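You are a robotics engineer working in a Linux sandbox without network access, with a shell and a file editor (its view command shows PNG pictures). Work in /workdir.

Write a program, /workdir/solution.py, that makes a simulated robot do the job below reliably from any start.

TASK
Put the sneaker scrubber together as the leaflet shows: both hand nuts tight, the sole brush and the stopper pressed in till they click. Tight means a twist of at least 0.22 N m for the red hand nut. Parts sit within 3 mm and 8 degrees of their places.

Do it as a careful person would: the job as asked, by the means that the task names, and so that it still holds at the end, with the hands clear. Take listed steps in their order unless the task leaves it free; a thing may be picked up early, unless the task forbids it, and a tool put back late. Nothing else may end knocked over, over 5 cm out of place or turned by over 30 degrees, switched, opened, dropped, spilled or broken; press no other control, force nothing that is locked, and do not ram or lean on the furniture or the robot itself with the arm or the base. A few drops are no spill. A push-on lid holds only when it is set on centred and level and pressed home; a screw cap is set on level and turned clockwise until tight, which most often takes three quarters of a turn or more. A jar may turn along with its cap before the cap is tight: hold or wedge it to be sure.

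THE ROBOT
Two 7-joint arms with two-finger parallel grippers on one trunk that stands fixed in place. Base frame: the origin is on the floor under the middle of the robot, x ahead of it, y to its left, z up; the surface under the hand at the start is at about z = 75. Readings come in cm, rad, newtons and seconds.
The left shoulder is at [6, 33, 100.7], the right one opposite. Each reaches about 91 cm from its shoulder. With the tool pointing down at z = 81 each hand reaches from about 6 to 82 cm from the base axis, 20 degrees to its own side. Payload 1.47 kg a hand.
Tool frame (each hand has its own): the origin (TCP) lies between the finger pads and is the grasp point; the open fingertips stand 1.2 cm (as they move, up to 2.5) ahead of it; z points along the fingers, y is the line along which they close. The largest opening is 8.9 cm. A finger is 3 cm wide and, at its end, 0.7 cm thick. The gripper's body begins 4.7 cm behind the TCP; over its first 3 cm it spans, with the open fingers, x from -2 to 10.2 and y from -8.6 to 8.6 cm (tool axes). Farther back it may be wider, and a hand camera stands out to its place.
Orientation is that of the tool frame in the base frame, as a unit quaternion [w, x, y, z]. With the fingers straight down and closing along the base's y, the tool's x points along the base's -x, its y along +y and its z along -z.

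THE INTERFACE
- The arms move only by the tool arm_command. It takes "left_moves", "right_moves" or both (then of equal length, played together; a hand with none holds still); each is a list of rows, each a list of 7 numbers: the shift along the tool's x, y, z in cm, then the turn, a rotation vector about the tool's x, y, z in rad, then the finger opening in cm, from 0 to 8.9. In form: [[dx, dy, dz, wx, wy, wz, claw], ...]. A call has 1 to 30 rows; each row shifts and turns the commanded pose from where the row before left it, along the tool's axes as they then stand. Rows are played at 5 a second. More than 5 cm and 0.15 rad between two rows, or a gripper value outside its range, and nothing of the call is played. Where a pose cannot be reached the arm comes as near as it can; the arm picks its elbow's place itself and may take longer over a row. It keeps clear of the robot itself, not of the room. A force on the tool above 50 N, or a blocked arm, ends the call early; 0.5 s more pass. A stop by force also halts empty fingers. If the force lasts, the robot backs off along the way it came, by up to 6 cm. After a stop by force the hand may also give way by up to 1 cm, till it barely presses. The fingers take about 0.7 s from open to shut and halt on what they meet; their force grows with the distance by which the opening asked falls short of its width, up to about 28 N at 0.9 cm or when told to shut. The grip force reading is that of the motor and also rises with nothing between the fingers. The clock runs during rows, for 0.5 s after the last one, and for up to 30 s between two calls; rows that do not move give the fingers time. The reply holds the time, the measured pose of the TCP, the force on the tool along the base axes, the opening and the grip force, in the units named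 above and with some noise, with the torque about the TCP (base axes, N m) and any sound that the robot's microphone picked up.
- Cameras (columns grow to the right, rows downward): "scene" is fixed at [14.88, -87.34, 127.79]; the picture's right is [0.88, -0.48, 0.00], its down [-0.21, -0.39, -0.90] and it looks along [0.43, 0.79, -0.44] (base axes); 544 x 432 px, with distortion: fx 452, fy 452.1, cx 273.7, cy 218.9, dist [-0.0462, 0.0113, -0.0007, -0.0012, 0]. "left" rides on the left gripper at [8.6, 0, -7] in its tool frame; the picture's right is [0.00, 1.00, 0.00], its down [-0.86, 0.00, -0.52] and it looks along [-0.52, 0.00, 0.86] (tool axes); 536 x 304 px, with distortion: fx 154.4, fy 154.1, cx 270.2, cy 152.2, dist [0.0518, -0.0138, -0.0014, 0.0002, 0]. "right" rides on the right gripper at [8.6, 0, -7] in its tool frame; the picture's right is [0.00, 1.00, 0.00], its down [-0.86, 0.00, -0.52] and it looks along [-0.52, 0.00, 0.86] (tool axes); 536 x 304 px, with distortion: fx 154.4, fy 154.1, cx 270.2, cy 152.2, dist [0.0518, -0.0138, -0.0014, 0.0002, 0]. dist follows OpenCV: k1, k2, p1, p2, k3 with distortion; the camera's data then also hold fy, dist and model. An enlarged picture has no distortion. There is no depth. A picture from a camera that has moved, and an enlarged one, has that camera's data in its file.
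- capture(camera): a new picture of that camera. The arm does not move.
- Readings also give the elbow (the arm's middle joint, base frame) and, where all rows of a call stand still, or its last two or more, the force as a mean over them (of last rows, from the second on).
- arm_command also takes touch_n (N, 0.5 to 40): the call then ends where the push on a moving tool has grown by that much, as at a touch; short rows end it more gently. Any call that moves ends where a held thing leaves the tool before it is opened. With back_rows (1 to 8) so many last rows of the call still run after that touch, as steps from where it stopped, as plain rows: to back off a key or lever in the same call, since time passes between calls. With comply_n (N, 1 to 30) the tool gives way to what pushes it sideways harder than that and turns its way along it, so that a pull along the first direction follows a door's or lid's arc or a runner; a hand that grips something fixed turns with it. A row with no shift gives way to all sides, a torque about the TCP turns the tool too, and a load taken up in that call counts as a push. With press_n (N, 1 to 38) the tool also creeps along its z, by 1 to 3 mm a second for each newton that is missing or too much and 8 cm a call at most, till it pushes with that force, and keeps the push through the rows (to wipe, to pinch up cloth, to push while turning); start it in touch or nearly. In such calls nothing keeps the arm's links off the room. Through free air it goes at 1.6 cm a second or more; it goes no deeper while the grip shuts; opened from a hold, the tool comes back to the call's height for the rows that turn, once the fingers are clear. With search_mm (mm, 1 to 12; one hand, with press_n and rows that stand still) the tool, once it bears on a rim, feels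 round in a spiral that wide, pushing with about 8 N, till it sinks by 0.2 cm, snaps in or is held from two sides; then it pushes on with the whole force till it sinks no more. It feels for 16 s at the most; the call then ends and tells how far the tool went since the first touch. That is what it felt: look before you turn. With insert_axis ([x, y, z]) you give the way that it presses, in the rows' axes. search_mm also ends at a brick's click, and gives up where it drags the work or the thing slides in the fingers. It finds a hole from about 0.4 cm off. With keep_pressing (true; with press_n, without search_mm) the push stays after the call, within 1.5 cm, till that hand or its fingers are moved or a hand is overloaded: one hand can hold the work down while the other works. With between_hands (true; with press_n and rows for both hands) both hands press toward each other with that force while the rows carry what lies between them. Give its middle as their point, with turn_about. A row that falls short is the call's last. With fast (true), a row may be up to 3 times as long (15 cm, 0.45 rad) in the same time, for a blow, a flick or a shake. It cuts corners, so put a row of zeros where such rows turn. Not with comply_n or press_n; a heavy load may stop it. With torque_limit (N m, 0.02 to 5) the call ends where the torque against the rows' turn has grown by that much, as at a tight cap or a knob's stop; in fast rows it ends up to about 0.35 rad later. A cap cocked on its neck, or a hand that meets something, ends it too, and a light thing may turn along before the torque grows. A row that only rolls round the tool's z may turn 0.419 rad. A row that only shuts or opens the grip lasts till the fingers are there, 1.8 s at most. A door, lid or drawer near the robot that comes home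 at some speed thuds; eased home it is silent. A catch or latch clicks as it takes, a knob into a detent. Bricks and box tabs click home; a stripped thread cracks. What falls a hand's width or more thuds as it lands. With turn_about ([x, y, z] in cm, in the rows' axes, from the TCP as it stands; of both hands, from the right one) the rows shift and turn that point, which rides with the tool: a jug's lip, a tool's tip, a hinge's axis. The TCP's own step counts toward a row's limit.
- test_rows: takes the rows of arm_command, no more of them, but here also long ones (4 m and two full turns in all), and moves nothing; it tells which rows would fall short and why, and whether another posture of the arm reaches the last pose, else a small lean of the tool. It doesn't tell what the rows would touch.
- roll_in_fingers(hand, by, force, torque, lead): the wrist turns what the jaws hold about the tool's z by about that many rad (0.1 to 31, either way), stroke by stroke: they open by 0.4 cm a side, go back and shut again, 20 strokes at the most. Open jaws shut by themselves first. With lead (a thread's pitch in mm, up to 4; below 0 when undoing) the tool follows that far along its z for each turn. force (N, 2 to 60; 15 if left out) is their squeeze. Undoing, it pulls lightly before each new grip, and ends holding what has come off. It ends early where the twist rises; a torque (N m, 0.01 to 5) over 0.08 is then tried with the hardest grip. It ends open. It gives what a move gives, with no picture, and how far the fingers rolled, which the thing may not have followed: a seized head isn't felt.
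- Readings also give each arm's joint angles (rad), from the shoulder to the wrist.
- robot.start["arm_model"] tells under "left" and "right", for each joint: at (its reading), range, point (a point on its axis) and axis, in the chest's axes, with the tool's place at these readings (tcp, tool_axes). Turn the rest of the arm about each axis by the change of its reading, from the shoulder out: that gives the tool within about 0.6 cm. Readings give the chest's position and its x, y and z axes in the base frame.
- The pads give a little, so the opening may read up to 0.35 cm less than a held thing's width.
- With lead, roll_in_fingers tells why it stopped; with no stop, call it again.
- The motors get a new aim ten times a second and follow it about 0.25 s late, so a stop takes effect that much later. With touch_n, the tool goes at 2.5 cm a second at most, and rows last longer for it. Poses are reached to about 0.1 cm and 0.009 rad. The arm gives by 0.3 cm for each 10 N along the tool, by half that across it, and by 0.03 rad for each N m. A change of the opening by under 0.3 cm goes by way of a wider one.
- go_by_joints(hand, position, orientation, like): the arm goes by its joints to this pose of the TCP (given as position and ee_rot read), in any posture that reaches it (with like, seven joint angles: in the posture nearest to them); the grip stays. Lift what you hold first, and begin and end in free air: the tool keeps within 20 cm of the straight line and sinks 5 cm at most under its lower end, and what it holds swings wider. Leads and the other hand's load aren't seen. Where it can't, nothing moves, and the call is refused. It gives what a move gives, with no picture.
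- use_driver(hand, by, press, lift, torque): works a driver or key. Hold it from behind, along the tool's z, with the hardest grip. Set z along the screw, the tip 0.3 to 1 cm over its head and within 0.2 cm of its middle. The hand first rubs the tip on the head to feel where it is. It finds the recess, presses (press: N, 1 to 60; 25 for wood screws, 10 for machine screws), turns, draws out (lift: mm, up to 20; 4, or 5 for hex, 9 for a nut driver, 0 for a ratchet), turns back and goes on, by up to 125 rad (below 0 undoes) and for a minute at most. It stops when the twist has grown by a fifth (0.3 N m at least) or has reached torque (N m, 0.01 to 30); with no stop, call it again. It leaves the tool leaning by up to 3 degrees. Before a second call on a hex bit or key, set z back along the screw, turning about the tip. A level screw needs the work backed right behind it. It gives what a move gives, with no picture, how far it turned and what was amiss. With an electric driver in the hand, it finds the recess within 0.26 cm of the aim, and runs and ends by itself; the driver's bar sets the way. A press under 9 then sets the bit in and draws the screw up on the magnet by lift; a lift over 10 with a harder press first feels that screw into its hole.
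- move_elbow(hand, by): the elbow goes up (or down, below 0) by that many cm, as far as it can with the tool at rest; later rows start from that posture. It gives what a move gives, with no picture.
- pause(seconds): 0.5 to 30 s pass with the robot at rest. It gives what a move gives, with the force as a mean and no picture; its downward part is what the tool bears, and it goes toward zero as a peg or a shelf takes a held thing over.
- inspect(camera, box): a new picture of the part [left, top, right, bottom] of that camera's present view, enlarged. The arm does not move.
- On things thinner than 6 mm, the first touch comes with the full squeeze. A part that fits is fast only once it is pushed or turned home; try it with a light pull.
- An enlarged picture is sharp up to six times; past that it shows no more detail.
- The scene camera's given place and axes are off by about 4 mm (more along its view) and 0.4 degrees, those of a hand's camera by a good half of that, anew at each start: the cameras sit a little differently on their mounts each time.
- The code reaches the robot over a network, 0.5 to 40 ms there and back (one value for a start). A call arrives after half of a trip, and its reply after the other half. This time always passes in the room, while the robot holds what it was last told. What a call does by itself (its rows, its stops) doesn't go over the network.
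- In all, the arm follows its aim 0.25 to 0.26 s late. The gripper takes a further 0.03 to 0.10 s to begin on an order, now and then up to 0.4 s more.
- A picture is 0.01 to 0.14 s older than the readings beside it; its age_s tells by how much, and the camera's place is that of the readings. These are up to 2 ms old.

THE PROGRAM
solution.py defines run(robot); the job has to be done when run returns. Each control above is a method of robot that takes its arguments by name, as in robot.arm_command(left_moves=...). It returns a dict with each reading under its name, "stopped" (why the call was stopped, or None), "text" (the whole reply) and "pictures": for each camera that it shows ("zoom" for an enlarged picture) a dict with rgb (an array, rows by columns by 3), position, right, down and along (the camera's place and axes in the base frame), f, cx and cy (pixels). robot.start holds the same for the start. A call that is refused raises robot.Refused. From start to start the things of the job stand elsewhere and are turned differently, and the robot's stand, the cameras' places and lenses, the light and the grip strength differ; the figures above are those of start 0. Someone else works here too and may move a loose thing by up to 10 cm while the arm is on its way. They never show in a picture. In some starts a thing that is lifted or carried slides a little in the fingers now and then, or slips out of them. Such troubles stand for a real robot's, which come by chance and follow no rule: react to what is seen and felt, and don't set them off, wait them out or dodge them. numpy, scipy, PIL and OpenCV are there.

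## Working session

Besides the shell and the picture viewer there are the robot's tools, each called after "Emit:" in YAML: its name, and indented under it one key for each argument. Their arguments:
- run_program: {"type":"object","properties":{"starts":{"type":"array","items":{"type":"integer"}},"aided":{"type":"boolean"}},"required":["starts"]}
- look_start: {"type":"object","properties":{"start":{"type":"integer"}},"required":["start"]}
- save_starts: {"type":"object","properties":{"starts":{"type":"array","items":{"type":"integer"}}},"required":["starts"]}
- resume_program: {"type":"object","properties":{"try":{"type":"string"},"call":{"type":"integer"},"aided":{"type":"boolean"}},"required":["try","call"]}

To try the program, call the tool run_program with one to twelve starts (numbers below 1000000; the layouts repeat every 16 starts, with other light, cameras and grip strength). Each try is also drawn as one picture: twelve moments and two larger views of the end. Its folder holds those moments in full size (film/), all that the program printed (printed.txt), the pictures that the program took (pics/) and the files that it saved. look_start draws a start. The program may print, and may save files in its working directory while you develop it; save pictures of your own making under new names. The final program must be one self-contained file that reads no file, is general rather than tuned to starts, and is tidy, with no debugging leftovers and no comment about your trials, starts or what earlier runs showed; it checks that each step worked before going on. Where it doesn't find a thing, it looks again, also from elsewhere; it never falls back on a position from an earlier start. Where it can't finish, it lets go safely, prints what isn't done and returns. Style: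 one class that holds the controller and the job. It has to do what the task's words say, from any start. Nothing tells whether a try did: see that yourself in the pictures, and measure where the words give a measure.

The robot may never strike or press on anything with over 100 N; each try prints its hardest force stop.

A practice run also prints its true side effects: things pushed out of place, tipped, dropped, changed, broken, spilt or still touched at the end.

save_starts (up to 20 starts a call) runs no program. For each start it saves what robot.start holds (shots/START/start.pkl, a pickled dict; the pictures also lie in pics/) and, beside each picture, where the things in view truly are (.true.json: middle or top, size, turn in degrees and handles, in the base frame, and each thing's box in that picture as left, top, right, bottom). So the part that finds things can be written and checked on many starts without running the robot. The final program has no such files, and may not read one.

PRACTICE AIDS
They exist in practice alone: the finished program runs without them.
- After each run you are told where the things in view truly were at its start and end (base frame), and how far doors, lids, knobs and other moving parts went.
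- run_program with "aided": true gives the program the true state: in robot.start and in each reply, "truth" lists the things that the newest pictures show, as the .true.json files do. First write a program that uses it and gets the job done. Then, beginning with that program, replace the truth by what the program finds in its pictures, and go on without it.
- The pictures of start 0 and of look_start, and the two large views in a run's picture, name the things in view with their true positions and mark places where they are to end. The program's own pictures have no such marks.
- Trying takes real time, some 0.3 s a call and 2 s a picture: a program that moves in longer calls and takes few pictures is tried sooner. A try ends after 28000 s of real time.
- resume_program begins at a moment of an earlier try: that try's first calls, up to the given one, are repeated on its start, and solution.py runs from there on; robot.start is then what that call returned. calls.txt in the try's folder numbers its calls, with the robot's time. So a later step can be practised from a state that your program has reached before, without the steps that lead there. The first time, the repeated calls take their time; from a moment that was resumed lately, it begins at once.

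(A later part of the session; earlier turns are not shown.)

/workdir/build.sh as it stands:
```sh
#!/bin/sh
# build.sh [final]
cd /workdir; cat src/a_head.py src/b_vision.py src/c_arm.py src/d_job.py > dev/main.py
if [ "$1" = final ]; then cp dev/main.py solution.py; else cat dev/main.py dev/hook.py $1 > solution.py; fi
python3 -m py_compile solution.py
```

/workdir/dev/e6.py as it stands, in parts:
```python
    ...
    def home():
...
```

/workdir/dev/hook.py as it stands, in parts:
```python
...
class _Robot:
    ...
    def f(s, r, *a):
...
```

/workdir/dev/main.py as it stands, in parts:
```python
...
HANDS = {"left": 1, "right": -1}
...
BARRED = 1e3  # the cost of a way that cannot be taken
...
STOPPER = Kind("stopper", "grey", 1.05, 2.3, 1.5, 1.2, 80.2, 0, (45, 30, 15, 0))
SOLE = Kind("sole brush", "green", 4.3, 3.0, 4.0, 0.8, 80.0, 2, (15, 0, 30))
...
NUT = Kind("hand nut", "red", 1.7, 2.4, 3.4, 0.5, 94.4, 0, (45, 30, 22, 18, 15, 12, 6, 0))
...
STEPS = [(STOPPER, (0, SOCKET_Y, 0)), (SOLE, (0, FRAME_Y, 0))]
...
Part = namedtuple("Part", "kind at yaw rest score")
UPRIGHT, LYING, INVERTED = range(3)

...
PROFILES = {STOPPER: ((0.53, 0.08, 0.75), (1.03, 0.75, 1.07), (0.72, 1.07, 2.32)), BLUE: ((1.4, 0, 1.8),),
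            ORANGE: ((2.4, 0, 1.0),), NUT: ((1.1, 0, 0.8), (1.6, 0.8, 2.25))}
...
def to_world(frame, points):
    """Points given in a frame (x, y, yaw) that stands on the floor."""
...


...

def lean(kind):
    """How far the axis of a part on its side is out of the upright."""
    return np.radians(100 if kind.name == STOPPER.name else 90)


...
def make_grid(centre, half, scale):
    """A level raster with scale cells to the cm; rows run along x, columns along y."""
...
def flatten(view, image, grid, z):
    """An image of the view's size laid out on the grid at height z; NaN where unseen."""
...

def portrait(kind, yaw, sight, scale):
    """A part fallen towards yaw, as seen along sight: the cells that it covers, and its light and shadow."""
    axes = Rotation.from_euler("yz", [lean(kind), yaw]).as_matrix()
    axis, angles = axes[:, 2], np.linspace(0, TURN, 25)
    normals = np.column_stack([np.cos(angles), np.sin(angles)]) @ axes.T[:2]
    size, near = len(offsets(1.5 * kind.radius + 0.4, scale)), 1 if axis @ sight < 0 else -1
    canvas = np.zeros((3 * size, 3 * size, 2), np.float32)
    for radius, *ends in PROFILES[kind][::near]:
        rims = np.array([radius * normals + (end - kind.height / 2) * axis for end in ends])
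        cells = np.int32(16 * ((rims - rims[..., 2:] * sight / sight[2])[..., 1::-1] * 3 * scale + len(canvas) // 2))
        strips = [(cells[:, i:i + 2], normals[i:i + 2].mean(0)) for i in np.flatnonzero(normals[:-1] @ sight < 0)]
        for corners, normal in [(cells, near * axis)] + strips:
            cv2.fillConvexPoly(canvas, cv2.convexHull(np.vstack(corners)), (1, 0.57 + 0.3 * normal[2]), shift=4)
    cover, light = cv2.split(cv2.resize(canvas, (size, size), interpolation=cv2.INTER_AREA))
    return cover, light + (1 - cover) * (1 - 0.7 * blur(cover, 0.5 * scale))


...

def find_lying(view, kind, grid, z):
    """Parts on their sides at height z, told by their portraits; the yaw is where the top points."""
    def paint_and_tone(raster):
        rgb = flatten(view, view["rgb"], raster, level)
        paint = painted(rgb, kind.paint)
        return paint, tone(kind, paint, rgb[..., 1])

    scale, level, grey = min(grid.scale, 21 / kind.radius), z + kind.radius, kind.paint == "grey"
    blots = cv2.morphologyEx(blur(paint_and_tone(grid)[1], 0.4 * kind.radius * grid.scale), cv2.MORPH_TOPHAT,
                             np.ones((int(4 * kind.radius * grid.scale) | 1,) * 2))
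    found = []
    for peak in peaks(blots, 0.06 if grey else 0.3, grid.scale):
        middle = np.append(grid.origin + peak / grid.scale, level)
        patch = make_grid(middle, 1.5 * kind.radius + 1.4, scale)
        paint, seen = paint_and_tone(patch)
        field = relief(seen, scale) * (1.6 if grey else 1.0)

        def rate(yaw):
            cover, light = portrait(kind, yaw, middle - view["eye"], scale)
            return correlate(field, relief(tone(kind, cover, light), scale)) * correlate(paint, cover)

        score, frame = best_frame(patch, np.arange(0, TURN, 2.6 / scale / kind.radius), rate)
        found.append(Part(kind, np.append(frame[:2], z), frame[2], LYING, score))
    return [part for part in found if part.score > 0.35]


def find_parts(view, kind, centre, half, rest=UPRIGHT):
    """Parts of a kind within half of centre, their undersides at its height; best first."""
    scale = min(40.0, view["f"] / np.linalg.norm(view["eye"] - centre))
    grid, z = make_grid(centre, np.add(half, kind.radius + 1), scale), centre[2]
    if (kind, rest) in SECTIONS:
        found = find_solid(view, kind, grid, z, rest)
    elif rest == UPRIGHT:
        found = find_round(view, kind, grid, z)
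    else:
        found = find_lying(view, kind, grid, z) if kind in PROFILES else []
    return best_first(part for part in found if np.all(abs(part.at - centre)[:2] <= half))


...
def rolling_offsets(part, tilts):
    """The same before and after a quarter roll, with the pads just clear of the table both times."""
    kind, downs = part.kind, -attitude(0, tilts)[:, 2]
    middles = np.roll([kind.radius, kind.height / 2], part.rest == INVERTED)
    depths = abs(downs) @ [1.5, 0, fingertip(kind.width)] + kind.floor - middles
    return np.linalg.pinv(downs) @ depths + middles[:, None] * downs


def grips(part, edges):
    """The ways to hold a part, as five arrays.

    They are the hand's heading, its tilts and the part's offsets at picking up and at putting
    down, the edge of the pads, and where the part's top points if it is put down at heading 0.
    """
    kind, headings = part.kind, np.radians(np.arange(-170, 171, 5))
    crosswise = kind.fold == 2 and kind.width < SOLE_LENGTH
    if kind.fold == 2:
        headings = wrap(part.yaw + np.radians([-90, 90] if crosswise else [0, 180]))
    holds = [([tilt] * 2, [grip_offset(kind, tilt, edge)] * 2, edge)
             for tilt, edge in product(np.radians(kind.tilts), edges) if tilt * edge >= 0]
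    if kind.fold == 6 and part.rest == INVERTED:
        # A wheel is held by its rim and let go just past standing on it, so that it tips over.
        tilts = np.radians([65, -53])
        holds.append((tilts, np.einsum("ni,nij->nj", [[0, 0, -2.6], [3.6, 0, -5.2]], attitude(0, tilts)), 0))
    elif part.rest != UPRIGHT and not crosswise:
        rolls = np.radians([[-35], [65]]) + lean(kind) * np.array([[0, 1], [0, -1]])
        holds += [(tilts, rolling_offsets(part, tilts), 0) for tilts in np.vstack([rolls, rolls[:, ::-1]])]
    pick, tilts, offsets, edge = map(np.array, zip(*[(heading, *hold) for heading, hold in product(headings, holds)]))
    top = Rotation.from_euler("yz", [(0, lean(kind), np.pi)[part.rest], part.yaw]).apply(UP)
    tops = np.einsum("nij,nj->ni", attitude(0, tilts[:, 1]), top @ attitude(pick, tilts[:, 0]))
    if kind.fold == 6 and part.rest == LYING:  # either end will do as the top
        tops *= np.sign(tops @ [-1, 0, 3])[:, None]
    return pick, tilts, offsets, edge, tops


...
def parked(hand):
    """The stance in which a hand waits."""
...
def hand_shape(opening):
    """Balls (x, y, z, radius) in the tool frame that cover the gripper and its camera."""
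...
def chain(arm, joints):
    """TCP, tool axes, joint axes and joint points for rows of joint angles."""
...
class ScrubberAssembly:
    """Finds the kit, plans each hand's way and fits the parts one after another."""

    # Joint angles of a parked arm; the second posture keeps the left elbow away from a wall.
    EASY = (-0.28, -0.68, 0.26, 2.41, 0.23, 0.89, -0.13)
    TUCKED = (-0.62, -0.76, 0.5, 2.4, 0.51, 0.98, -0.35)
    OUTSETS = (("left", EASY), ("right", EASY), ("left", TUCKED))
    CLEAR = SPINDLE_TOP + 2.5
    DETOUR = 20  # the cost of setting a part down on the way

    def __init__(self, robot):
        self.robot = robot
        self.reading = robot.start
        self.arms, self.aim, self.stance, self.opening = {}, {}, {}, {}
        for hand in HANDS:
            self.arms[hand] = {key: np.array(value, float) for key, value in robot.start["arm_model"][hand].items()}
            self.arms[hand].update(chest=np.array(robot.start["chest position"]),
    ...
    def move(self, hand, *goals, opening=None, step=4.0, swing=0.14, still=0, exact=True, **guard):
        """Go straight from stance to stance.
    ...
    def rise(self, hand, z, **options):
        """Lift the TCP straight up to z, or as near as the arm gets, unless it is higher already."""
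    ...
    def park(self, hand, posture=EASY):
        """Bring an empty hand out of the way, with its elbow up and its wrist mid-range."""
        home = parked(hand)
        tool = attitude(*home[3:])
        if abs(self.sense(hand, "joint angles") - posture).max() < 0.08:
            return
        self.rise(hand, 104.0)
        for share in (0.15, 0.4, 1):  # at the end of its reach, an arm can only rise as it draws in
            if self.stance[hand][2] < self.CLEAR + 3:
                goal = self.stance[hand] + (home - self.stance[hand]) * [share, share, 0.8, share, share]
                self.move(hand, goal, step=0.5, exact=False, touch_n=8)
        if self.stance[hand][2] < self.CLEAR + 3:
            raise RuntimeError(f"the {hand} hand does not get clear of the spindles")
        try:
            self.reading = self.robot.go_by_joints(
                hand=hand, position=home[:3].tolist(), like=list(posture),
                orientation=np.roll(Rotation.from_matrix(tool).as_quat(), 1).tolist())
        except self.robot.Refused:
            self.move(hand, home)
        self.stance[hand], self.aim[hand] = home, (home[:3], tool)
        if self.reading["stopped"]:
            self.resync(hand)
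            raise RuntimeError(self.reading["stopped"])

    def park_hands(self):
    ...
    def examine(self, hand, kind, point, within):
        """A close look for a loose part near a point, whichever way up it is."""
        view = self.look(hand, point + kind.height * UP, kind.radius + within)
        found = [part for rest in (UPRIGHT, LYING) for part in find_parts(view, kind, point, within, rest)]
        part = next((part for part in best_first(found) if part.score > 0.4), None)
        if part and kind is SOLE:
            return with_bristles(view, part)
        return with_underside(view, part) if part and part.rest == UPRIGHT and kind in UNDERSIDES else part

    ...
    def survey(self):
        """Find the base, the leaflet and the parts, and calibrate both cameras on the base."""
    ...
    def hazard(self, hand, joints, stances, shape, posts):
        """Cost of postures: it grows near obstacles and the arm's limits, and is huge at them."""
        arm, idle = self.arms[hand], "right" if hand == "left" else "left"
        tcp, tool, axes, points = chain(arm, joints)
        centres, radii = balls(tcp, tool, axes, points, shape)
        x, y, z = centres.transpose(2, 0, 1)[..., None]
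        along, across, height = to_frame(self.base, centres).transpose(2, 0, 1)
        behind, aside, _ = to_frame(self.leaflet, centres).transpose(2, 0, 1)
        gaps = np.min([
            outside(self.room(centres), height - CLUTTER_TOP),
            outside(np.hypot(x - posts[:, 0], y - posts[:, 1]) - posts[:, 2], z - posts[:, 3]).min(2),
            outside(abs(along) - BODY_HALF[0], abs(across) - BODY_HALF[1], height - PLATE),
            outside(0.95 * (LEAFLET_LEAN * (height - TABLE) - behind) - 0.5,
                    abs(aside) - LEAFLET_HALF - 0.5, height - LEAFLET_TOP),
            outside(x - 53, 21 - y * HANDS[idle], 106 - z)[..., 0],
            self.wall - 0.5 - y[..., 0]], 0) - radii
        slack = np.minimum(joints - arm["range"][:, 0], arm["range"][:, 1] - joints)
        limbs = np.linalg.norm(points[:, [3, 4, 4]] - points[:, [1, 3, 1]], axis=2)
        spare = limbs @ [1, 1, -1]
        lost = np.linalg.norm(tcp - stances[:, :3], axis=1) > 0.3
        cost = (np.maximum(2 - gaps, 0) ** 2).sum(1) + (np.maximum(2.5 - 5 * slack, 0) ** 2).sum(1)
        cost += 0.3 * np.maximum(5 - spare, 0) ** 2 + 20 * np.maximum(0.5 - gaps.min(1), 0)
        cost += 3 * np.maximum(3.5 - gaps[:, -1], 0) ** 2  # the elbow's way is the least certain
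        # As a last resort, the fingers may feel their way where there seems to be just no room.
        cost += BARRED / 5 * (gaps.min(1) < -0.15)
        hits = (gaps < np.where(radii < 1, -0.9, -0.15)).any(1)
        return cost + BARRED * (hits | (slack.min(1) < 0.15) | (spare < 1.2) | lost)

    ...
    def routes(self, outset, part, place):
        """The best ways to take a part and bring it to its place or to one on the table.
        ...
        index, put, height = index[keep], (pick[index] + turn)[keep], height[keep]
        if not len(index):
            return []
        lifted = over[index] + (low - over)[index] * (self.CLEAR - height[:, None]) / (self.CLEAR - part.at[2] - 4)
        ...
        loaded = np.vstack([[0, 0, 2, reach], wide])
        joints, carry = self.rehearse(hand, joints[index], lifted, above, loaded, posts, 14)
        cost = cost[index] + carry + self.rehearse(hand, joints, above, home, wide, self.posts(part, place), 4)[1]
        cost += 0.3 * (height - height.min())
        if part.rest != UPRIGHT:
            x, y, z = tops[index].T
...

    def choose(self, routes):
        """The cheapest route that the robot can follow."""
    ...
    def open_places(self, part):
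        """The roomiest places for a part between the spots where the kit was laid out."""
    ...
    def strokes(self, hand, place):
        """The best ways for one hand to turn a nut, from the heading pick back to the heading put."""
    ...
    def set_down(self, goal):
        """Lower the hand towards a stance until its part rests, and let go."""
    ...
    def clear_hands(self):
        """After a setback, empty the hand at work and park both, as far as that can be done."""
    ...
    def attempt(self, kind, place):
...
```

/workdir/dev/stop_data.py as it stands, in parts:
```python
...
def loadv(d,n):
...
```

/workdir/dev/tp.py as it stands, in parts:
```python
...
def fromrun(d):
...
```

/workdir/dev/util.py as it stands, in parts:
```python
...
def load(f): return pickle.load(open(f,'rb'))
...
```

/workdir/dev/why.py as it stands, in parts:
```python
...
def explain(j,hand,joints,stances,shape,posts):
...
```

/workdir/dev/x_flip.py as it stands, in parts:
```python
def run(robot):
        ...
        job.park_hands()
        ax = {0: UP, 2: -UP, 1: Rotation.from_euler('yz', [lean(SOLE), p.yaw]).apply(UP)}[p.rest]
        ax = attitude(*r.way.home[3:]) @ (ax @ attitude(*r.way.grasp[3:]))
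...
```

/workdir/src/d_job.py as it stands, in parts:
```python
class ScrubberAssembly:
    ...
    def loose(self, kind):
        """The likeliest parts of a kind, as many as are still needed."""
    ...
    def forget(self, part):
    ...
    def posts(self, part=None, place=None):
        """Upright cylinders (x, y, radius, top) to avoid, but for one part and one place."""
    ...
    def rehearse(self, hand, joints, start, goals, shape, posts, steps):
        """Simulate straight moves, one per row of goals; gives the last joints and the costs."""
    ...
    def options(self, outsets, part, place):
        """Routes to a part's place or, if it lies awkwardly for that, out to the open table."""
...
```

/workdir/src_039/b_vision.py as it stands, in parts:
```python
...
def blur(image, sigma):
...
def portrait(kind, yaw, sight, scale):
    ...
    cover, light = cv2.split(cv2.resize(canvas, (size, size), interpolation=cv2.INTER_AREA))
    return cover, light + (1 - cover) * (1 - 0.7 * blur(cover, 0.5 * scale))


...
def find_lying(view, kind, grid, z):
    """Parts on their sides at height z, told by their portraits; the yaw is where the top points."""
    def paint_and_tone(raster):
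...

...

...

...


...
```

View /workdir/m1.png

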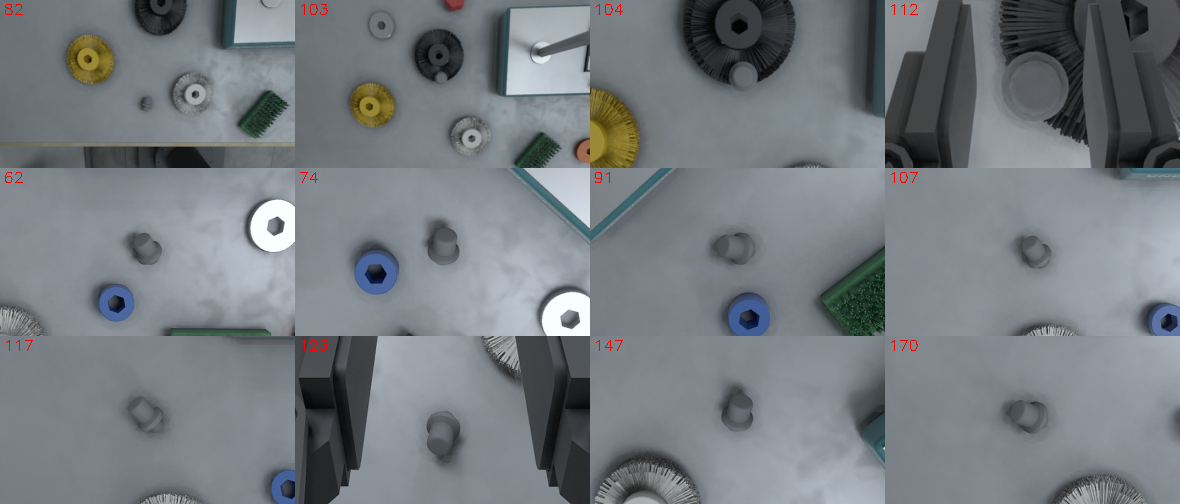

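```bash
cd /workdir && grep -E "#82 " runs/040_start7/log.txt | grep -o "('black brush'[^)]*)"; python3 - <<'EOF'
from dev.ed import *
sub('src/a_head.py',
("UPRIGHT, LYING, INVERTED = range(3)","UPRIGHT, LYING, INVERTED, LEANING = range(4)"),
('''def lean(kind):
    """How far the axis of a part on its side is out of the upright."""
    return np.radians(100 if kind.name == STOPPER.name else 90)
''','''def lean(kind, rest):
    """How far a part's axis is out of the upright; only the stopper can lean, on its flange and plug."""
    return np.radians((0, 100 if kind.name == STOPPER.name else 90, 180, 53)[rest])
'''))
sub('src/b_vision.py',
("def portrait(kind, yaw, sight, scale):","def portrait(kind, rest, yaw, sight, scale):"),
("[lean(kind), yaw]","[lean(kind, rest), yaw]"),
("def find_lying(view, kind, grid, z):","def find_lying(view, kind, grid, z, rest):"),
("portrait(kind, yaw, middle","portrait(kind, rest, yaw, middle"),
("frame[2], LYING, score))","frame[2], rest, score))"),
('''    else:
        found = find_lying(view, kind, grid, z) if kind in PROFILES else []
''','''    elif kind is STOPPER or (kind in PROFILES and rest == LYING):
        found = find_lying(view, kind, grid, z, rest)
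    else:
        found = []
'''))
sub('src/c_arm.py',
("        rolls = np.radians([[-35], [65]]) + lean(kind) * np.array([[0, 1], [0, -1]])\n",
 "        rolls = np.radians([[-35], [65]]) + min(lean(kind, part.rest), lean(kind, LYING)) * np.array([[0, 1], [0, -1]])\n"),
("[(0, lean(kind), np.pi)[part.rest], part.yaw]","[lean(kind, part.rest), part.yaw]"),
("before and after a quarter roll,","before and after a roll,"))
sub(J,("for rest in (UPRIGHT, LYING) for part in find_parts(view, kind, point, within, rest)]","for rest in (UPRIGHT, LYING, LEANING) for part in find_parts(view, kind, point, within, rest)]"))
EOF
./build.sh; awk 'length>120{print FILENAME": "FNR}' dev/main.py
cat > dev/z15.py <<'EOF'
from dev.stop_data import *
from multiprocessing import Pool
def one(f):
    k,p,a=pickle.load(open(f,'rb'));d=os.path.dirname(f);n=int(f[-8:-4])
    if k!='stopper' or abs(p[2]-75)>.01 or a[0] not in (1.0,4.0): return
    v=loadv(d,n);S=[]
    for rest in (UPRIGHT,LYING,LEANING):
        r=find_parts(v,STOPPER,np.array(p,float),1.5,rest);S.append((r[0].score,np.degrees(r[0].yaw)) if r else (0,0))
    return d[5:],n,np.array(S)
if __name__=='__main__':
    cv2.setNumThreads(1)
    F=[f for g in ('01[4-8]*','02[0-2]*','033*','038*','040*') for f in sorted(glob.glob(f'runs/{g}/s0*.pkl'))]
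    with Pool(2) as P: R=[r for r in P.map(one,F,8) if r and r[2][:,0].max()>.4]
    U=np.array([r[2][:,0] for r in R if r[0]<'020']);print('upright',len(U),'min margin',(U[:,0]-U[:,1:].max(1)).min(),np.percentile(U,[0,50,100],axis=0).T)
    for r in R:
        s=r[2][:,0]
        if s[2]>s.max()-.06: print(r[0],r[1],s,r[2][1:,1].round())
EOF
export OMP_NUM_THREADS=1 OPENBLAS_NUM_THREADS=1; time timeout 400 python3 -m dev.z15
```

```text
('black brush', 48.2, 15.6, 0.48)
('black brush', 33.3, -43.7, 0.7)
upright 25 min margin 0.21361666917800903 [[0.564 0.596 0.643]
 [0.    0.    0.373]
 [0.    0.    0.   ]]
022_start7 120 [0.266 0.    0.438] [  0. 213.]
022_start7 244 [0.289 0.    0.429] [  0. 206.]
022_start7 277 [0.275 0.    0.411] [  0. 206.]
040_start11 69 [0.306 0.457 0.461] [35. 43.]
040_start11 82 [0.314 0.439 0.387] [43. 43.]
040_start11 87 [0.304 0.464 0.455] [35. 43.]
040_start11 91 [0.318 0.428 0.372] [43. 43.]
040_start11 112 [0.343 0.424 0.371] [35. 43.]
040_start11 117 [0.336 0.493 0.607] [50. 35.]
040_start11 137 [0.348 0.414 0.372] [35. 43.]
040_start11 142 [0.328 0.491 0.605] [50. 35.]
040_start11 161 [0.339 0.403 0.358] [35. 43.]
040_start11 165 [0.35  0.499 0.606] [50. 35.]
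real	4m48.186s
user	9m24.733s
sys	0m0.385s
```

```bash
cd /workdir && cat > dev/w4.py <<'EOF'
from dev.why import *
j=fromrun('runs/016_start27');k,pl=j.todo[0];p=j.loose(k)[0];j.forget(p);print(j.wall)
q=p._replace(at=np.array([55.03,20.25,75]),rest=INVERTED)
R=sorted(j.options(j.OUTSETS,q,pl),key=lambda r:r.cost)
for r in R[:1]+[r for r in R if abs(np.degrees(r.put)+170)<16 and r.hand=='left'][:1]:
    print(r.hand,r.posture is j.TUCKED,round(r.cost),np.degrees([r.tilt,r.pick,r.put,r.way.home[4]]).round(),r.way.home[:2])
    q,s=r.posture,parked(r.hand)
    for w in [*r.way,r.way.home+[0,0,23,0,0],r.way.home+[0,0,26,0,0]]:
        q,c=j.rehearse(r.hand,q,s,w[None],hand_shape(3),j.posts(),10);s=w
        print(q[0],chain(j.arms[r.hand],q)[3][0,3],c.round(),explain(j,r.hand,q,w[None],hand_shape(3),j.posts())[0])
EOF
python3 -m dev.w4
```

```text
53.0
left False 67 [ -35. -130. -130.   65.] [55.83 21.51]
[ 0.17  0.22 -0.03  1.63  0.22  1.42 -2.18] [ 17.44  31.26 128.12] [1.] wall/b34 10.7 j6 0.87 sp 11.9 lost 0.0
[ 0.54  0.29 -0.07  2.21 -0.94  0.74 -1.04] [ 17.73  26.41 127.25] [1.] posts/b3 3.6 j3 0.95 sp 24.5 lost 0.0
[ 0.55  0.39 -0.09  2.2  -1.01  0.67 -0.95] [ 19.91  25.08 125.79] [2.] posts/b6 1.0 j3 0.96 sp 24.2 lost 0.0
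[ 0.39  0.17  0.    2.17 -0.54  0.76 -1.49] [ 15.36  29.2  128.69] [0.] posts/b31 5.8 j3 0.99 sp 23.7 lost 0.0
[-0.21  0.92  0.16  1.24  0.63  1.85 -2.43] [ 31.98  37.77 114.44] [1.] wall/b34 4.2 j6 0.62 sp 5.6 lost 0.0
[-0.19  1.09  0.15  1.19  0.6   1.76 -2.51] [ 33.98  37.73 109.72] [0.] posts/b31 3.3 j6 0.54 sp 5.0 lost 0.0
[-0.24  0.76  0.2   1.13  0.7   2.05 -2.24] [ 29.52  37.81 118.32] [0.] wall/b34 4.2 j6 0.81 sp 4.2 lost 0.0
[-0.25  0.75  0.21  1.07  0.72  2.1  -2.19] [ 29.31  37.85 118.58] [1.] wall/b34 4.1 j6 0.87 sp 3.6 lost 0.0
```

```bash
cd /workdir && cat > dev/z16.py <<'EOF'
from dev.stop_data import *
import dev.main as M
from multiprocessing import Pool
L=M.lean
def one(a):
    d,n=a;k,p,_=pickle.load(open(f'runs/{d}/s{n:04d}.pkl','rb'));v=loadv('runs/'+d,n);S=[]
    for deg in (28,34,40,46,53):
        M.lean=lambda k,r: np.radians(deg) if r==3 else L(k,r)
        r=M.find_parts(v,STOPPER,np.array(p,float),1.0,3);S.append((r[0].score,np.degrees(r[0].yaw),*r[0].at[:2]) if r else (0,0,0,0))
    S=np.array(S);return d,n,S[:,0],S[S[:,0].argmax(),1:]
if __name__=='__main__':
    cv2.setNumThreads(1)
    with Pool(2) as P:
        for r in P.map(one,[('040_start11',n) for n in (62,74,91,107,117,123,147,170)]+[('022_start7',n) for n in (120,244)],1): print(*r)
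EOF
export OMP_NUM_THREADS=1 OPENBLAS_NUM_THREADS=1; time python3 -m dev.z16
```

```text
040_start11 62 [0 0 0 0 0] [0 0 0]
040_start11 74 [0 0 0 0 0] [0 0 0]
040_start11 91 [0.    0.    0.    0.    0.372] [42.563 53.243  6.826]
040_start11 107 [0 0 0 0 0] [0 0 0]
040_start11 117 [0.442 0.496 0.531 0.543 0.608] [35.469 54.222 19.563]
040_start11 123 [0 0 0 0 0] [0 0 0]
040_start11 147 [0 0 0 0 0] [0 0 0]
040_start11 170 [0 0 0 0 0] [0 0 0]
022_start7 120 [0 0 0 0 0] [0 0 0]
022_start7 244 [0 0 0 0 0] [0 0 0]
real	0m13.805s
user	0m25.536s
sys	0m0.066s
```

```bash
cd /workdir && sed -i 's/(28,34,40,46,53)/(53,58,63,68,75)/' dev/z16.py; export OMP_NUM_THREADS=1 OPENBLAS_NUM_THREADS=1; python3 -m dev.z16; python3 - <<'EOF'
from dev.stop_data import *
ims=[]
for n,p in ((62,(53.24,6.83)),(74,(53.24,6.83)),(91,(53.24,6.83)),(107,(54.25,19.6)),(117,(54.25,19.6)),(123,(54.25,19.6))):
    v=loadv('runs/040_start11',n);m=np.array([*p,76.05]);c,l=portrait(STOPPER,3,np.radians(40),m-v['eye'],40)
    g=make_grid(m,(len(l)//2)/40,40);im=flatten(v,v['rgb'],g,m[2])[...,1];im/=np.median(im[:8])
    ims.append(np.uint8(np.clip(np.vstack([im,l])*170,0,255)))
cv2.imwrite('m1.png',np.hstack(ims))
EOF
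```

```text
040_start11 62 [0.    0.    0.    0.35  0.385] [35.469 53.328  6.942]
040_start11 74 [0.   0.   0.   0.   0.37] [234.094  53.473   7.164]
040_start11 91 [0.372 0.402 0.398 0.361 0.397] [42.563 53.193  6.826]
040_start11 107 [0.    0.379 0.366 0.    0.387] [42.563 54.365 19.711]
040_start11 117 [0.608 0.659 0.648 0.585 0.49 ] [35.469 54.222 19.563]
040_start11 123 [0.    0.    0.    0.    0.375] [241.188  54.517  19.98 ]
040_start11 147 [0.    0.    0.    0.367 0.39 ] [241.188  54.55   19.95 ]
040_start11 170 [0.    0.358 0.363 0.    0.371] [42.563 54.409 19.757]
022_start7 120 [0 0 0 0 0] [0 0 0]
022_start7 244 [0 0 0 0 0] [0 0 0]
```

View /workdir/m1.png

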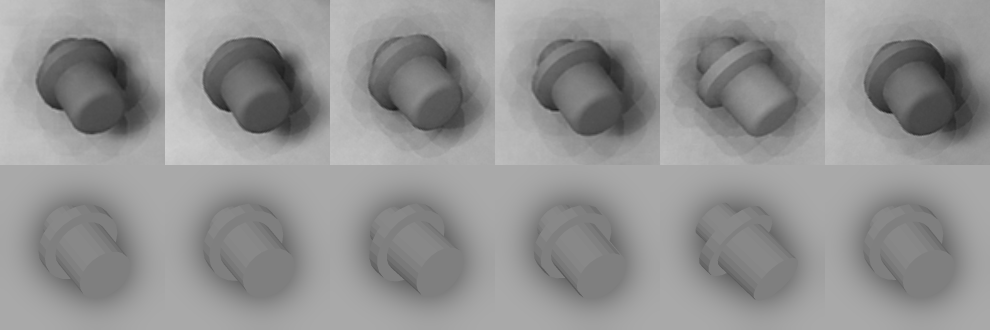

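```bash
cd /workdir && python3 - <<'EOF'
from dev.ed import *
sub('src/b_vision.py',("    return cover, light + (1 - cover) * (1 - 0.7 * blur(cover, 0.5 * scale))","    return cover, light + (1 - cover) * (1 - (0.7 if rest == LYING else 0.1) * blur(cover, 0.5 * scale))"))
sub('src/a_head.py',("180, 53)","180, 55)"))
EOF
./build.sh; sed -i 's/(53,58,63,68,75)/(45,50,55,60,65)/' dev/z16.py; export OMP_NUM_THREADS=1 OPENBLAS_NUM_THREADS=1; python3 -m dev.z16
sed -i "s/for g in ('01\[4-8\]\*','02\[0-2\]\*','033\*','038\*','040\*') for f in sorted(glob.glob(f'runs\/{g}\/s0\*.pkl'))\]/for g in ('01[4-8]*','02[0-2]*','033*','038*','040*') for l in sorted(glob.glob(f'runs\/{g}\/log.txt')) for n in re.findall(r'#(\\\\d+) +spot stopper .*score',open(l).read()) for f in [l[:-7]+'s%04d.pkl'%int(n)]]/" dev/z15.py; time timeout 200 python3 -m dev.z15
```

```text
040_start11 62 [0.409 0.452 0.491 0.461 0.396] [35.469 53.228  6.842]
040_start11 74 [0.424 0.466 0.52  0.495 0.433] [35.469 53.223  6.914]
040_start11 91 [0 0 0 0 0] [0 0 0]
040_start11 107 [0.    0.    0.376 0.381 0.   ] [35.469 54.265 19.611]
040_start11 117 [0 0 0 0 0] [0 0 0]
040_start11 123 [0.398 0.389 0.432 0.438 0.39 ] [42.563 54.267 19.68 ]
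040_start11 147 [0.377 0.394 0.457 0.443 0.393] [42.563 54.3   19.6  ]
040_start11 170 [0 0 0 0 0] [0 0 0]
022_start7 120 [0 0 0 0 0] [0 0 0]
022_start7 244 [0 0 0 0 0] [0 0 0]
upright 25 min margin 0.17805033922195435 [[0.564 0.596 0.643]
 [0.    0.    0.373]
 [0.    0.354 0.416]]
020_start0 68 [0.381 0.61  0.589] [85. 85.]
020_start4 263 [0.251 0.    0.546] [  0. 205.]
020_start4 270 [0.    0.    0.584] [  0. 147.]
021_start7 136 [0.331 0.56  0.533] [291. 291.]
021_start7 214 [0.469 0.587 0.527] [85. 85.]
040_start11 62 [0.276 0.406 0.491] [43. 35.]
040_start11 82 [0.314 0.439 0.441] [43. 35.]
040_start11 107 [0.35  0.418 0.376] [43. 35.]
040_start11 112 [0.343 0.424 0.49 ] [35. 43.]
040_start11 131 [0.34  0.427 0.368] [43. 35.]
040_start11 137 [0.348 0.414 0.467] [35. 43.]
040_start11 193 [0.459 0.    0.401] [  0. 114.]
real	2m51.690s
user	5m34.123s
sys	0m0.182s
```

```bash
cd /workdir && cat > dev/z17.py <<'EOF'
from dev.stop_data import *
import dev.main as M, inspect
from multiprocessing import Pool
src=inspect.getsource(M.portrait)
C=[(.3,.57,.3),(.45,.57,.3),(.3,.45,.3),(.5,.45,.3),(.5,.35,.4),(.7,.35,.4),(.7,.45,.3)]
def one(a):
    d,n=a;k,p,_=pickle.load(open(f'runs/{d}/s{n:04d}.pkl','rb'));v=loadv('runs/'+d,n);S=[]
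    exec(src,M.__dict__);r=M.find_parts(v,STOPPER,np.array(p,float),1.2,1);ly=r[0].score if r else 0
    for s,a,b in C:
        exec(src.replace('else 0.1)',f'else {s})').replace('0.57 + 0.3 *',f'{a} + {b} *'),M.__dict__)
        r=M.find_parts(v,STOPPER,np.array(p,float),1.2,3);S.append(r[0].score if r else 0)
    return d,n,round(ly,2),np.round(S,2)
if __name__=='__main__':
    cv2.setNumThreads(1)
    with Pool(2) as P:
        for r in P.map(one,[('040_start11',n) for n in (62,74,91,107,117,123,147,170)]+[('022_start7',n) for n in (120,244)]+[('020_start4',263),('020_start4',270),('020_start0',68),('021_start7',136),('021_start7',214),('040_start7',45),('040_start11',46)],1): print(*r)
EOF
export OMP_NUM_THREADS=1 OPENBLAS_NUM_THREADS=1; time python3 -m dev.z17
```

```text
040_start11 62 0.41 [0.57 0.57 0.49 0.56 0.52 0.56 0.54]
040_start11 74 0.37 [0.57 0.55 0.51 0.56 0.53 0.55 0.52]
040_start11 91 0.43 [0.45 0.54 0.   0.44 0.39 0.49 0.51]
040_start11 107 0.42 [0.48 0.56 0.38 0.47 0.42 0.52 0.53]
040_start11 117 0.49 [0.4  0.59 0.   0.39 0.   0.5  0.57]
040_start11 123 0.39 [0.5  0.52 0.43 0.49 0.46 0.5  0.48]
040_start11 147 0.38 [0.53 0.53 0.46 0.52 0.48 0.51 0.49]
040_start11 170 0.4 [0.41 0.47 0.   0.4  0.36 0.43 0.45]
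022_start7 120 0 [0 0 0 0 0 0 0]
022_start7 244 0 [0 0 0 0 0 0 0]
020_start4 263 0 [0.49 0.   0.53 0.46 0.48 0.   0.  ]
020_start4 270 0 [0.55 0.   0.57 0.54 0.54 0.39 0.  ]
020_start0 68 0.61 [0.64 0.6  0.58 0.62 0.6  0.6  0.54]
021_start7 136 0.56 [0.6  0.58 0.54 0.61 0.57 0.59 0.55]
021_start7 214 0.59 [0.5  0.49 0.51 0.48 0.48 0.49 0.46]
040_start7 45 0.35 [0.   0.4  0.   0.   0.   0.37 0.39]
040_start11 46 0 [0.41 0.44 0.   0.41 0.37 0.43 0.42]
real	0m42.364s
user	1m20.588s
sys	0m0.083s
```

```bash
cd /workdir && python3 - <<'EOF'
from dev.ed import *
sub('src/b_vision.py',("else 0.1)","else 0.45)"))
EOF
./build.sh; python3 - <<'EOF'
from dev.stop_data import *
ims=[]
for d,n in (('020_start0',68),('021_start7',136),('021_start7',214),('020_start4',263),('020_start4',270),('022_start7',120)):
    k,p,_=pickle.load(open(f'runs/{d}/s{n:04d}.pkl','rb'));v=loadv('runs/'+d,n)
    im=np.nan_to_num(flatten(v,v['rgb'],make_grid(p,2.5,32),76.05)[...,1]);im/=np.median(im[:8]);ims.append(np.uint8(np.clip(im*170,0,255)))
cv2.imwrite('m1.png',np.hstack(ims))
EOF
```

```text
(no output)
```

View /workdir/m1.png

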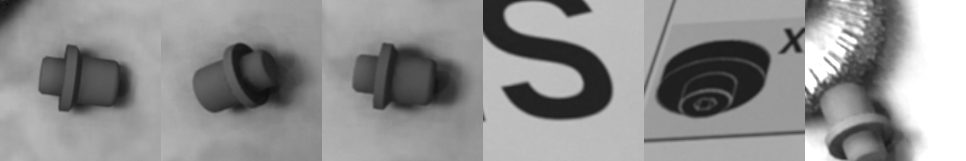

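```bash
cd /workdir && python3 - <<'EOF'
from dev.ed import *
sub('src/b_vision.py',("        found.append(Part(kind, np.append(frame[:2], z), frame[2], rest, score))\n    return [part for part in found if part.score > 0.35]",
"        score *= 1.0 if rest == LYING else 0.9  # leaning is the rarer pose\n        found.append(Part(kind, np.append(frame[:2], z), frame[2], rest, score))\n    return [part for part in found if part.score > 0.35]"),
('"""Parts on their sides at height z, told','"""Tipped parts at height z, told'))
EOF
./build.sh; cat > dev/w4.py <<'EOF'
from dev.why import *
j=fromrun('runs/016_start27');k,pl=j.todo[0];p=j.loose(k)[0];j.forget(p)
q,s=j.TUCKED,parked('left');R=np.radians
for w in ([55,20.3,99,R(-80),R(65)],[55,20.3,77,R(-80),R(65)],[55,20.3,81,R(-80),R(65)],[49.5,30.5,81,R(-170),R(-35)],[49.5,30.5,78,R(-170),R(-35)],[49.5,30.5,101.5,R(-170),R(-35)],[49.5,30.5,104,R(-170),R(-35)]):
    w=np.array(w,float);q,c=j.rehearse('left',q,s,w[None],hand_shape(3),j.posts(),20);s=w
    print(q[0],chain(j.arms['left'],q)[3][0,3],c.round(),explain(j,'left',q,w[None],hand_shape(3),j.posts())[0])
EOF
python3 -m dev.w4; sed -n '198,206p' runs/040_start11/calls.txt | tr '\n' ';'; grep -l "leant" runs/*/log.txt | while read f; do echo $f; grep -E "route|leant" $f | grep -B1 "leant" | sed "s/('DETOUR', array(/D/; s/tilt.pick.put//" | cut -c1-125 | head -6; done; ls runs/040_start11/film | tail -3
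```

```text
[-0.07  0.11 -0.09  2.14  1.24  1.3  -2.21] [ 14.45  34.11 129.22] [1.] wall/b31 4.9 j6 0.85 sp 22.9 lost 0.0
[-0.09  0.62 -0.06  2.09  1.43  1.19 -2.67] [ 27.22  35.17 121.47] [1391.] posts/b31 -5.8 j6 0.38 sp 21.6 lost 0.0
[-0.08  0.51 -0.07  2.13  1.4   1.2  -2.6 ] [ 24.85  34.9  123.66] [1390.] posts/b31 -2.4 j6 0.45 sp 22.6 lost 0.0
[ 0.5   0.13 -0.53  2.46 -2.31  0.04 -0.67] [ 14.51  31.37 129.17] [1228.] posts/b0 5.8 j3 0.70 sp 31.1 lost 0.0
[ 0.38  0.22 -0.36  2.42 -2.55  0.1  -0.37] [ 17.13  30.55 128.2 ] [0.] posts/b16 3.5 j4 0.50 sp 30.0 lost 0.0
[ 0.76 -0.61 -0.61  2.56 -0.9   0.67 -2.21] [ -1.54  44.39 127.15] [1382.] wall/b34 -2.4 j3 0.60 sp 34.0 lost 0.0
[ 0.78 -0.64 -0.58  2.51 -0.86  0.75 -2.25] [ -1.98  44.99 126.75] [1421.] wall/b34 -3.0 j3 0.65 sp 32.6 lost 0.0
198 454.4 s arm_command;199 458.9 s arm_command;200 459.7 s arm_command;201 462.7 s arm_command;202 463.6 s arm_command;203 466.2 s arm_command;204 468.7 s arm_command;205 469.4 s arm_command;206 472.6 s go_by_joints;runs/006_start10/log.txt
left [ 31.55  26.   108.03] ['the left wrist leant on something, up to 37 N', 'stops so far: 1, the hardest at 50 N', 'stoppe
left [ 50.55  26.   108.03] ["left hand out of reach, approached as far as the arm can: row 2 (row 2: the arm would meet the 
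runs/006_start14/log.txt
left [ 31.55  26.   108.03] ['the left forearm leant on something, up to 75 N', 'hardest press of base, trunk or arm so far: 
left [ 50.55  26.   108.03] ['the left forearm leant on something, up to 53 N', 'hardest press of base, trunk or arm so far: 
left [ 69.55  26.   108.03] ['the left forearm leant on something, up to 58 N', 'hardest press of base, trunk or arm so far: 
left [ 57.24  -3.92 113.03] ['the left forearm leant on something, up to 50 N', 'hardest press of base, trunk or arm so far: 
left [45, 25, 108] ['the left forearm leant on something, up to 71 N', 'hardest press of base, trunk or arm so far: 118 N', '
left [45, 25, 108] ['the left forearm leant on something, up to 46 N', 'hardest press of base, trunk or arm so far: 118 N', '
runs/006_start4/log.txt
left [40, 30, 110] ['the left forearm leant on something, up to 49 N', 'hardest press of base, trunk or arm so far: 60 N', 's
left [ 31.55  26.   108.03] ['the left forearm leant on something, up to 40 N', 'hardest press of base, trunk or arm so far: 
left [ 50.55  26.   108.03] ['the left forearm leant on something, up to 45 N', 'hardest press of base, trunk or arm so far: 
left [ 69.55  26.   108.03] ['the left forearm leant on something, up to 51 N', 'hardest press of base, trunk or arm so far: 
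left [ 45.6    4.62 113.03] ['the left forearm leant on something, up to 48 N', 'hardest press of base, trunk or arm so far: 
runs/006_start7/log.txt
left [ 31.55  26.   108.03] ['the left forearm leant on something, up to 63 N', 'hardest press of base, trunk or arm so far: 
left [ 50.55  26.   108.03] ['the left forearm leant on something, up to 52 N', 'hardest press of base, trunk or arm so far: 
left [ 69.55  26.   108.03] ['the left forearm leant on something, up to 53 N', 'hardest press of base, trunk or arm so far: 
left [ 39.93  -4.66 113.03] ['the left forearm leant on something, up to 50 N', 'hardest press of base, trunk or arm so far: 
runs/007_start0/log.txt
left [45, 25, 108] ['the left forearm leant on something, up to 28 N', 'stops so far: 1', 'stopped in row 11 (left hand): the
runs/021_start10/log.txt
  643.9 #253 route hand nut left cost 0.8  [45. 30. 30.] 
  747.8 #312    > arm_command ['the left forearm leant on something, up to 26 N', 'stopped in row 9 (left hand): the arm was 
  751.8 #313    > go_by_joints ['the left forearm leant on something, up to 12 N']
  840.2 #361    > arm_command ['the left forearm leant on something, up to 15 N', 'stopped in row 9 (left hand): the arm was 
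  844.2 #362    > go_by_joints ['the left forearm leant on something, up to 7 N']
  927.6 #410    > arm_command ['the left forearm leant on something, up to 31 N', 'stopped in row 9 (left hand): the arm was 
runs/022_start7/log.txt
 1252.8 #625 route hand nut left cost 42.8  [ -35. -155.   -5.] D[ 32.86, -12.98,   0.  ]))
 1268.6 #630    > arm_command ['the left forearm leant on something, up to 33 N', 'hardest press of base, trunk or arm so far
 1271.8 #631    > arm_command ['the left forearm leant on something, up to 70 N', 'hardest press of base, trunk or arm so far
 1275.0 #633    > arm_command ['the left forearm leant on something, up to 31 N', 'hardest press of base, trunk or arm so far
 1275.9 #634    > arm_command ['the left forearm leant on something, up to 59 N', 'hardest press of base, trunk or arm so far
 1277.5 #635    > arm_command ['the left forearm leant on something, up to 31 N', 'hardest press of base, trunk or arm so far
runs/027_start4/log.txt
  166.5 #85 route sole brush left cost 62.7  [  65.   19. -101.] D[44.49, 25.32,  0.  ]))
  182.6 #90    > arm_command ['the left forearm leant on something, up to 50 N', 'hardest press of base, trunk or arm so far:
--
  228.1 #116 route sole brush left cost 102.8  [  65.   19. -101.] D[44.49, 25.32,  0.  ]))
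  244.4 #121    > arm_command ['the left forearm leant on something, up to 22 N', 'hardest press of base, trunk or arm so far
runs/029_start31/log.txt
  397.8 #203 route black brush left cost 120.3  [ 65.   5. 125.] D[31.63, -1.1 ,  0.  ]))
  418.5 #210    > go_by_joints ['the left forearm leant on something, up to 15 N', 'stopped (left hand): the arm was blocked'
  419.9 #211    > go_by_joints ['the left forearm leant on something, up to 35 N', 'hardest press of base, trunk or arm so fa
runs/040_start11/log.txt
  435.1 #194 route stopper left cost 58.9  [  65.  -80. -170.] D[49.55, 30.51,  0.  ]))
  466.2 #204    > arm_command ['the left forearm leant on something, up to 69 N', 'hardest press of base, trunk or arm so far
09_332s.png
10_395s.png
11_473s.png
```

```bash
cd /workdir && cat > dev/w5.py <<'EOF'
from dev.tp import *
from multiprocessing import Pool
def one(d):
    j=fromrun(d);o=[]
    while j.todo:
        k,pl=j.todo[0];side=to_world(j.base,pl)[1]-j.base[1];p=sorted(j.loose(k),key=lambda p:-side*p.at[1])[0]
        R=[r for h in j.OUTSETS for r in j.routes(h,p,pl)];S=[R]
        j.forget(p)
        if k is NUT: S.append([r for h in HANDS for r in j.strokes(h,pl)])
        for R in S:
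            r=min(R,key=lambda r:r.cost) if R else None
            o.append((d[-2:],k.name[:5],*((r.hand[0]+'T'*(r.posture is j.TUCKED),round(r.cost,1),*np.degrees([r.tilt,r.pick,r.put]).round().astype(int).tolist()) if r else ('-',999,0,0,0))))
        j.todo.pop(0)
    return o
if __name__=='__main__':
    cv2.setNumThreads(1)
    with Pool(2) as P: R=sum(P.map(one,open('dev/RUNS').read().split(),1),[])
    pickle.dump(R,open(sys.argv[1],'wb'))
    if len(sys.argv)>2:
        O=pickle.load(open(sys.argv[2],'rb'));print('same',sum(a[4:]==b[4:] and a[2]==b[2] for a,b in zip(O,R)),len(R))
        for a,b in zip(O,R):
            if a[2]!=b[2] or a[4]!=b[4] or abs(a[3]-b[3])>2 or abs(a[6]-b[6])>35: print(*a,'->',*b[2:])
EOF
export OMP_NUM_THREADS=1 OPENBLAS_NUM_THREADS=1; python3 -m dev.w5 /tmp/old.pkl; python3 - <<'EOF'
from dev.ed import *
sub(J,('''        cost = cost[index] + carry + self.rehearse(hand, joints, above, home, wide, self.posts(part, place), 4)[1]
        cost += 0.3 * (height - height.min())
''','''        setting = wide, self.posts(part, place), 4
        joints, landing = self.rehearse(hand, joints, above, home, *setting)
        _, leaving = self.rehearse(hand, joints, home, home * [1, 1, 0, 1, 1] + [0, 0, self.HIGH, 0, 0], *setting)
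        cost = cost[index] + carry + np.maximum(landing, leaving) + 0.3 * (height - height.min())
'''),
("    DETOUR = 20 ","    HIGH = 104.0  # an empty hand travels at this height or above\n    DETOUR = 20 "),
("        self.rise(hand, 104.0)\n        for share","        self.rise(hand, self.HIGH)\n        for share"),
("        self.rise(hand, 104.0)\n        self.move","        self.rise(hand, self.HIGH)\n        self.move"),
("        # As a last resort,","        cost += BARRED / 20 * (joints[:, 5] < 0.25)  # a wrist that straightens throws the elbow about\n        # As a last resort,"))
EOF
./build.sh; awk 'length>120{print FILENAME": "FNR}' dev/main.py; python3 -m dev.w5 /tmp/new.pkl /tmp/old.pkl
```

```text
same 189 288
16 black r -4.3 45 -5 48 -> r -3.5 45 -30 -37
33 stopp r 0.1 45 5 35 -> r 0.2 45 -80 -50
33 blue  r -3.3 45 15 45 -> r -2.7 45 -30 0
33 steel r -0.1 45 30 23 -> r 0.2 45 -30 -37
18 black l -0.3 45 -45 -87 -> l -0.3 45 60 18
18 blue  r -3.2 45 10 23 -> r -2.8 45 50 63
18 hand  r -1.6 45 -10 -10 -> r 1.2 45 -45 -45
19 black r -3.7 45 -15 40 -> r -3.4 45 -85 -30
19 steel l 2.0 45 -5 -7 -> l 4.2 30 -5 -7
36 sole  l 6.5 15 -131 -188 -> l 8.1 15 -131 -8
37 sole  r 7.9 15 19 180 -> r 9.0 15 19 0
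37 blue  l 1.2 45 0 34 -> l 2.5 35 50 24
22 sole  r 6.5 15 12 181 -> r 10.2 0 12 181
23 black l 0.3 45 35 40 -> lT 4.0 45 35 40
23 white r -3.6 45 -50 -61 -> r -3.4 45 65 114
24 sole  r 6.7 15 0 182 -> l 9.2 30 0 2
25 stopp r 3.7 45 -5 -5 -> r 6.7 45 -20 -50
25 blue  r -3.6 45 -10 70 -> r -3.5 45 -70 -50
25 white r -2.6 45 -45 -55 -> r -2.6 45 70 60
25 steel l -0.8 45 -5 0 -> l 0.5 45 -50 -105
26 stopp r 1.6 45 -30 0 -> l 4.1 45 10 10
26 orang l 12.4 45 -5 -9 -> l 30.4 45 -60 -64
26 steel r -0.9 45 85 53 -> r -0.9 45 -60 -32
27 hand  r 1.4 45 20 50 -> l 6.5 45 -35 -5
28 stopp r 1.0 45 -60 0 -> r 2.8 30 -70 -10
28 white r -3.1 45 -50 -45 -> r -2.8 45 75 80
29 white r -3.0 45 5 20 -> r -2.7 45 45 60
30 white l 1.0 45 -30 -51 -> l 1.2 45 35 14
30 steel l -0.3 45 -20 -10 -> l -0.1 45 -65 -55
```

```bash
cd /workdir && python3 - <<'EOF'
from dev.ed import *
sub(J,('''        _, leaving = self.rehearse(hand, joints, home, home * [1, 1, 0, 1, 1] + [0, 0, self.HIGH, 0, 0], *setting)
        cost = cost[index] + carry + np.maximum(landing, leaving) + 0.3 * (height - height.min())
''','''        cost = cost[index] + carry + landing + 0.3 * (height - height.min())
        if not final:  # the hand has to get away again, and a straight wrist would throw the elbow about
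            _, leaving = self.rehearse(hand, joints, home, home * [1, 1, 0, 1, 1] + [0, 0, self.HIGH, 0, 0], *setting)
            cost += leaving + 2 * self.DETOUR * (joints[:, 5] < 0.3)
'''),
("        cost += BARRED / 20 * (joints[:, 5] < 0.25)  # a wrist that straightens throws the elbow about\n",""))
EOF
sed -i 's/lean(k)/lean(k,1)/' dev/chain.py dev/chain2.py; sed -i 's/lean(SOLE)/lean(SOLE,1)/' dev/x_*.py
cat > dev/x_lean.py <<'EOF'

def run(robot):
    job = ScrubberAssembly(robot); R = job.robot
    for hand in HANDS: job.rise(hand, 111.0)
    job.park_hands(); job.survey(); job.park_hands()
    pick = job.pick
    def picking(part):
        r = job.route
        print('  pick', part.kind.name[:5], 'ULIT'[part.rest], r.hand, np.degrees([r.tilt, r.way.home[4]]).round(), 'z%.0f' % r.way.above[2], 'final' if r.final else 'detour')
        pick(part)
    job.pick = picking
    p = job.loose(STOPPER)[0]; job.forget(p)
    k = STOPPER._replace(width=2.1, floor=.15, tilts=(30,)); q = p._replace(kind=k, rest=LEANING)
    job.route = r = job.choose([r for o in job.OUTSETS[:2] for s in job.open_places(p) for r in job.routes(o, q, s) if r.tilt != r.way.home[4]])
    job.pick(q); job.move(r.hand, r.way.lifted, r.way.above, step=3); job.set_down(r.way.home)
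    print('stopper', any(job.attempt(*STEPS[0]) for _ in range(5))); job.todo.pop(0); job.park_hands()
    p = job.loose(SOLE)[0]; job.forget(p); p = p._replace(rest=INVERTED)
    job.route = r = job.choose(job.options(job.OUTSETS, p, STEPS[1][1]))
    job.pick(p); job.move(r.hand, r.way.lifted, r.way.above, step=3); job.set_down(r.way.home)
    print('sole', any(job.attempt(*STEPS[1]) for _ in range(5)))
    job.route = None; job.clear_hands()
EOF
./build.sh dev/x_lean.py; awk 'length>120{print FILENAME": "FNR}' dev/main.py; export OMP_NUM_THREADS=1 OPENBLAS_NUM_THREADS=1; (python3 -m dev.chain 2 $(cat dev/RUNS); SOLE=1 python3 -m dev.chain 1 $(cat dev/RUNS); WHEEL=1 python3 -m dev.chain 1 $(cat dev/RUNS)) > /tmp/chain.txt 2>&1 &
sleep 1
```

```text
(no output)
```

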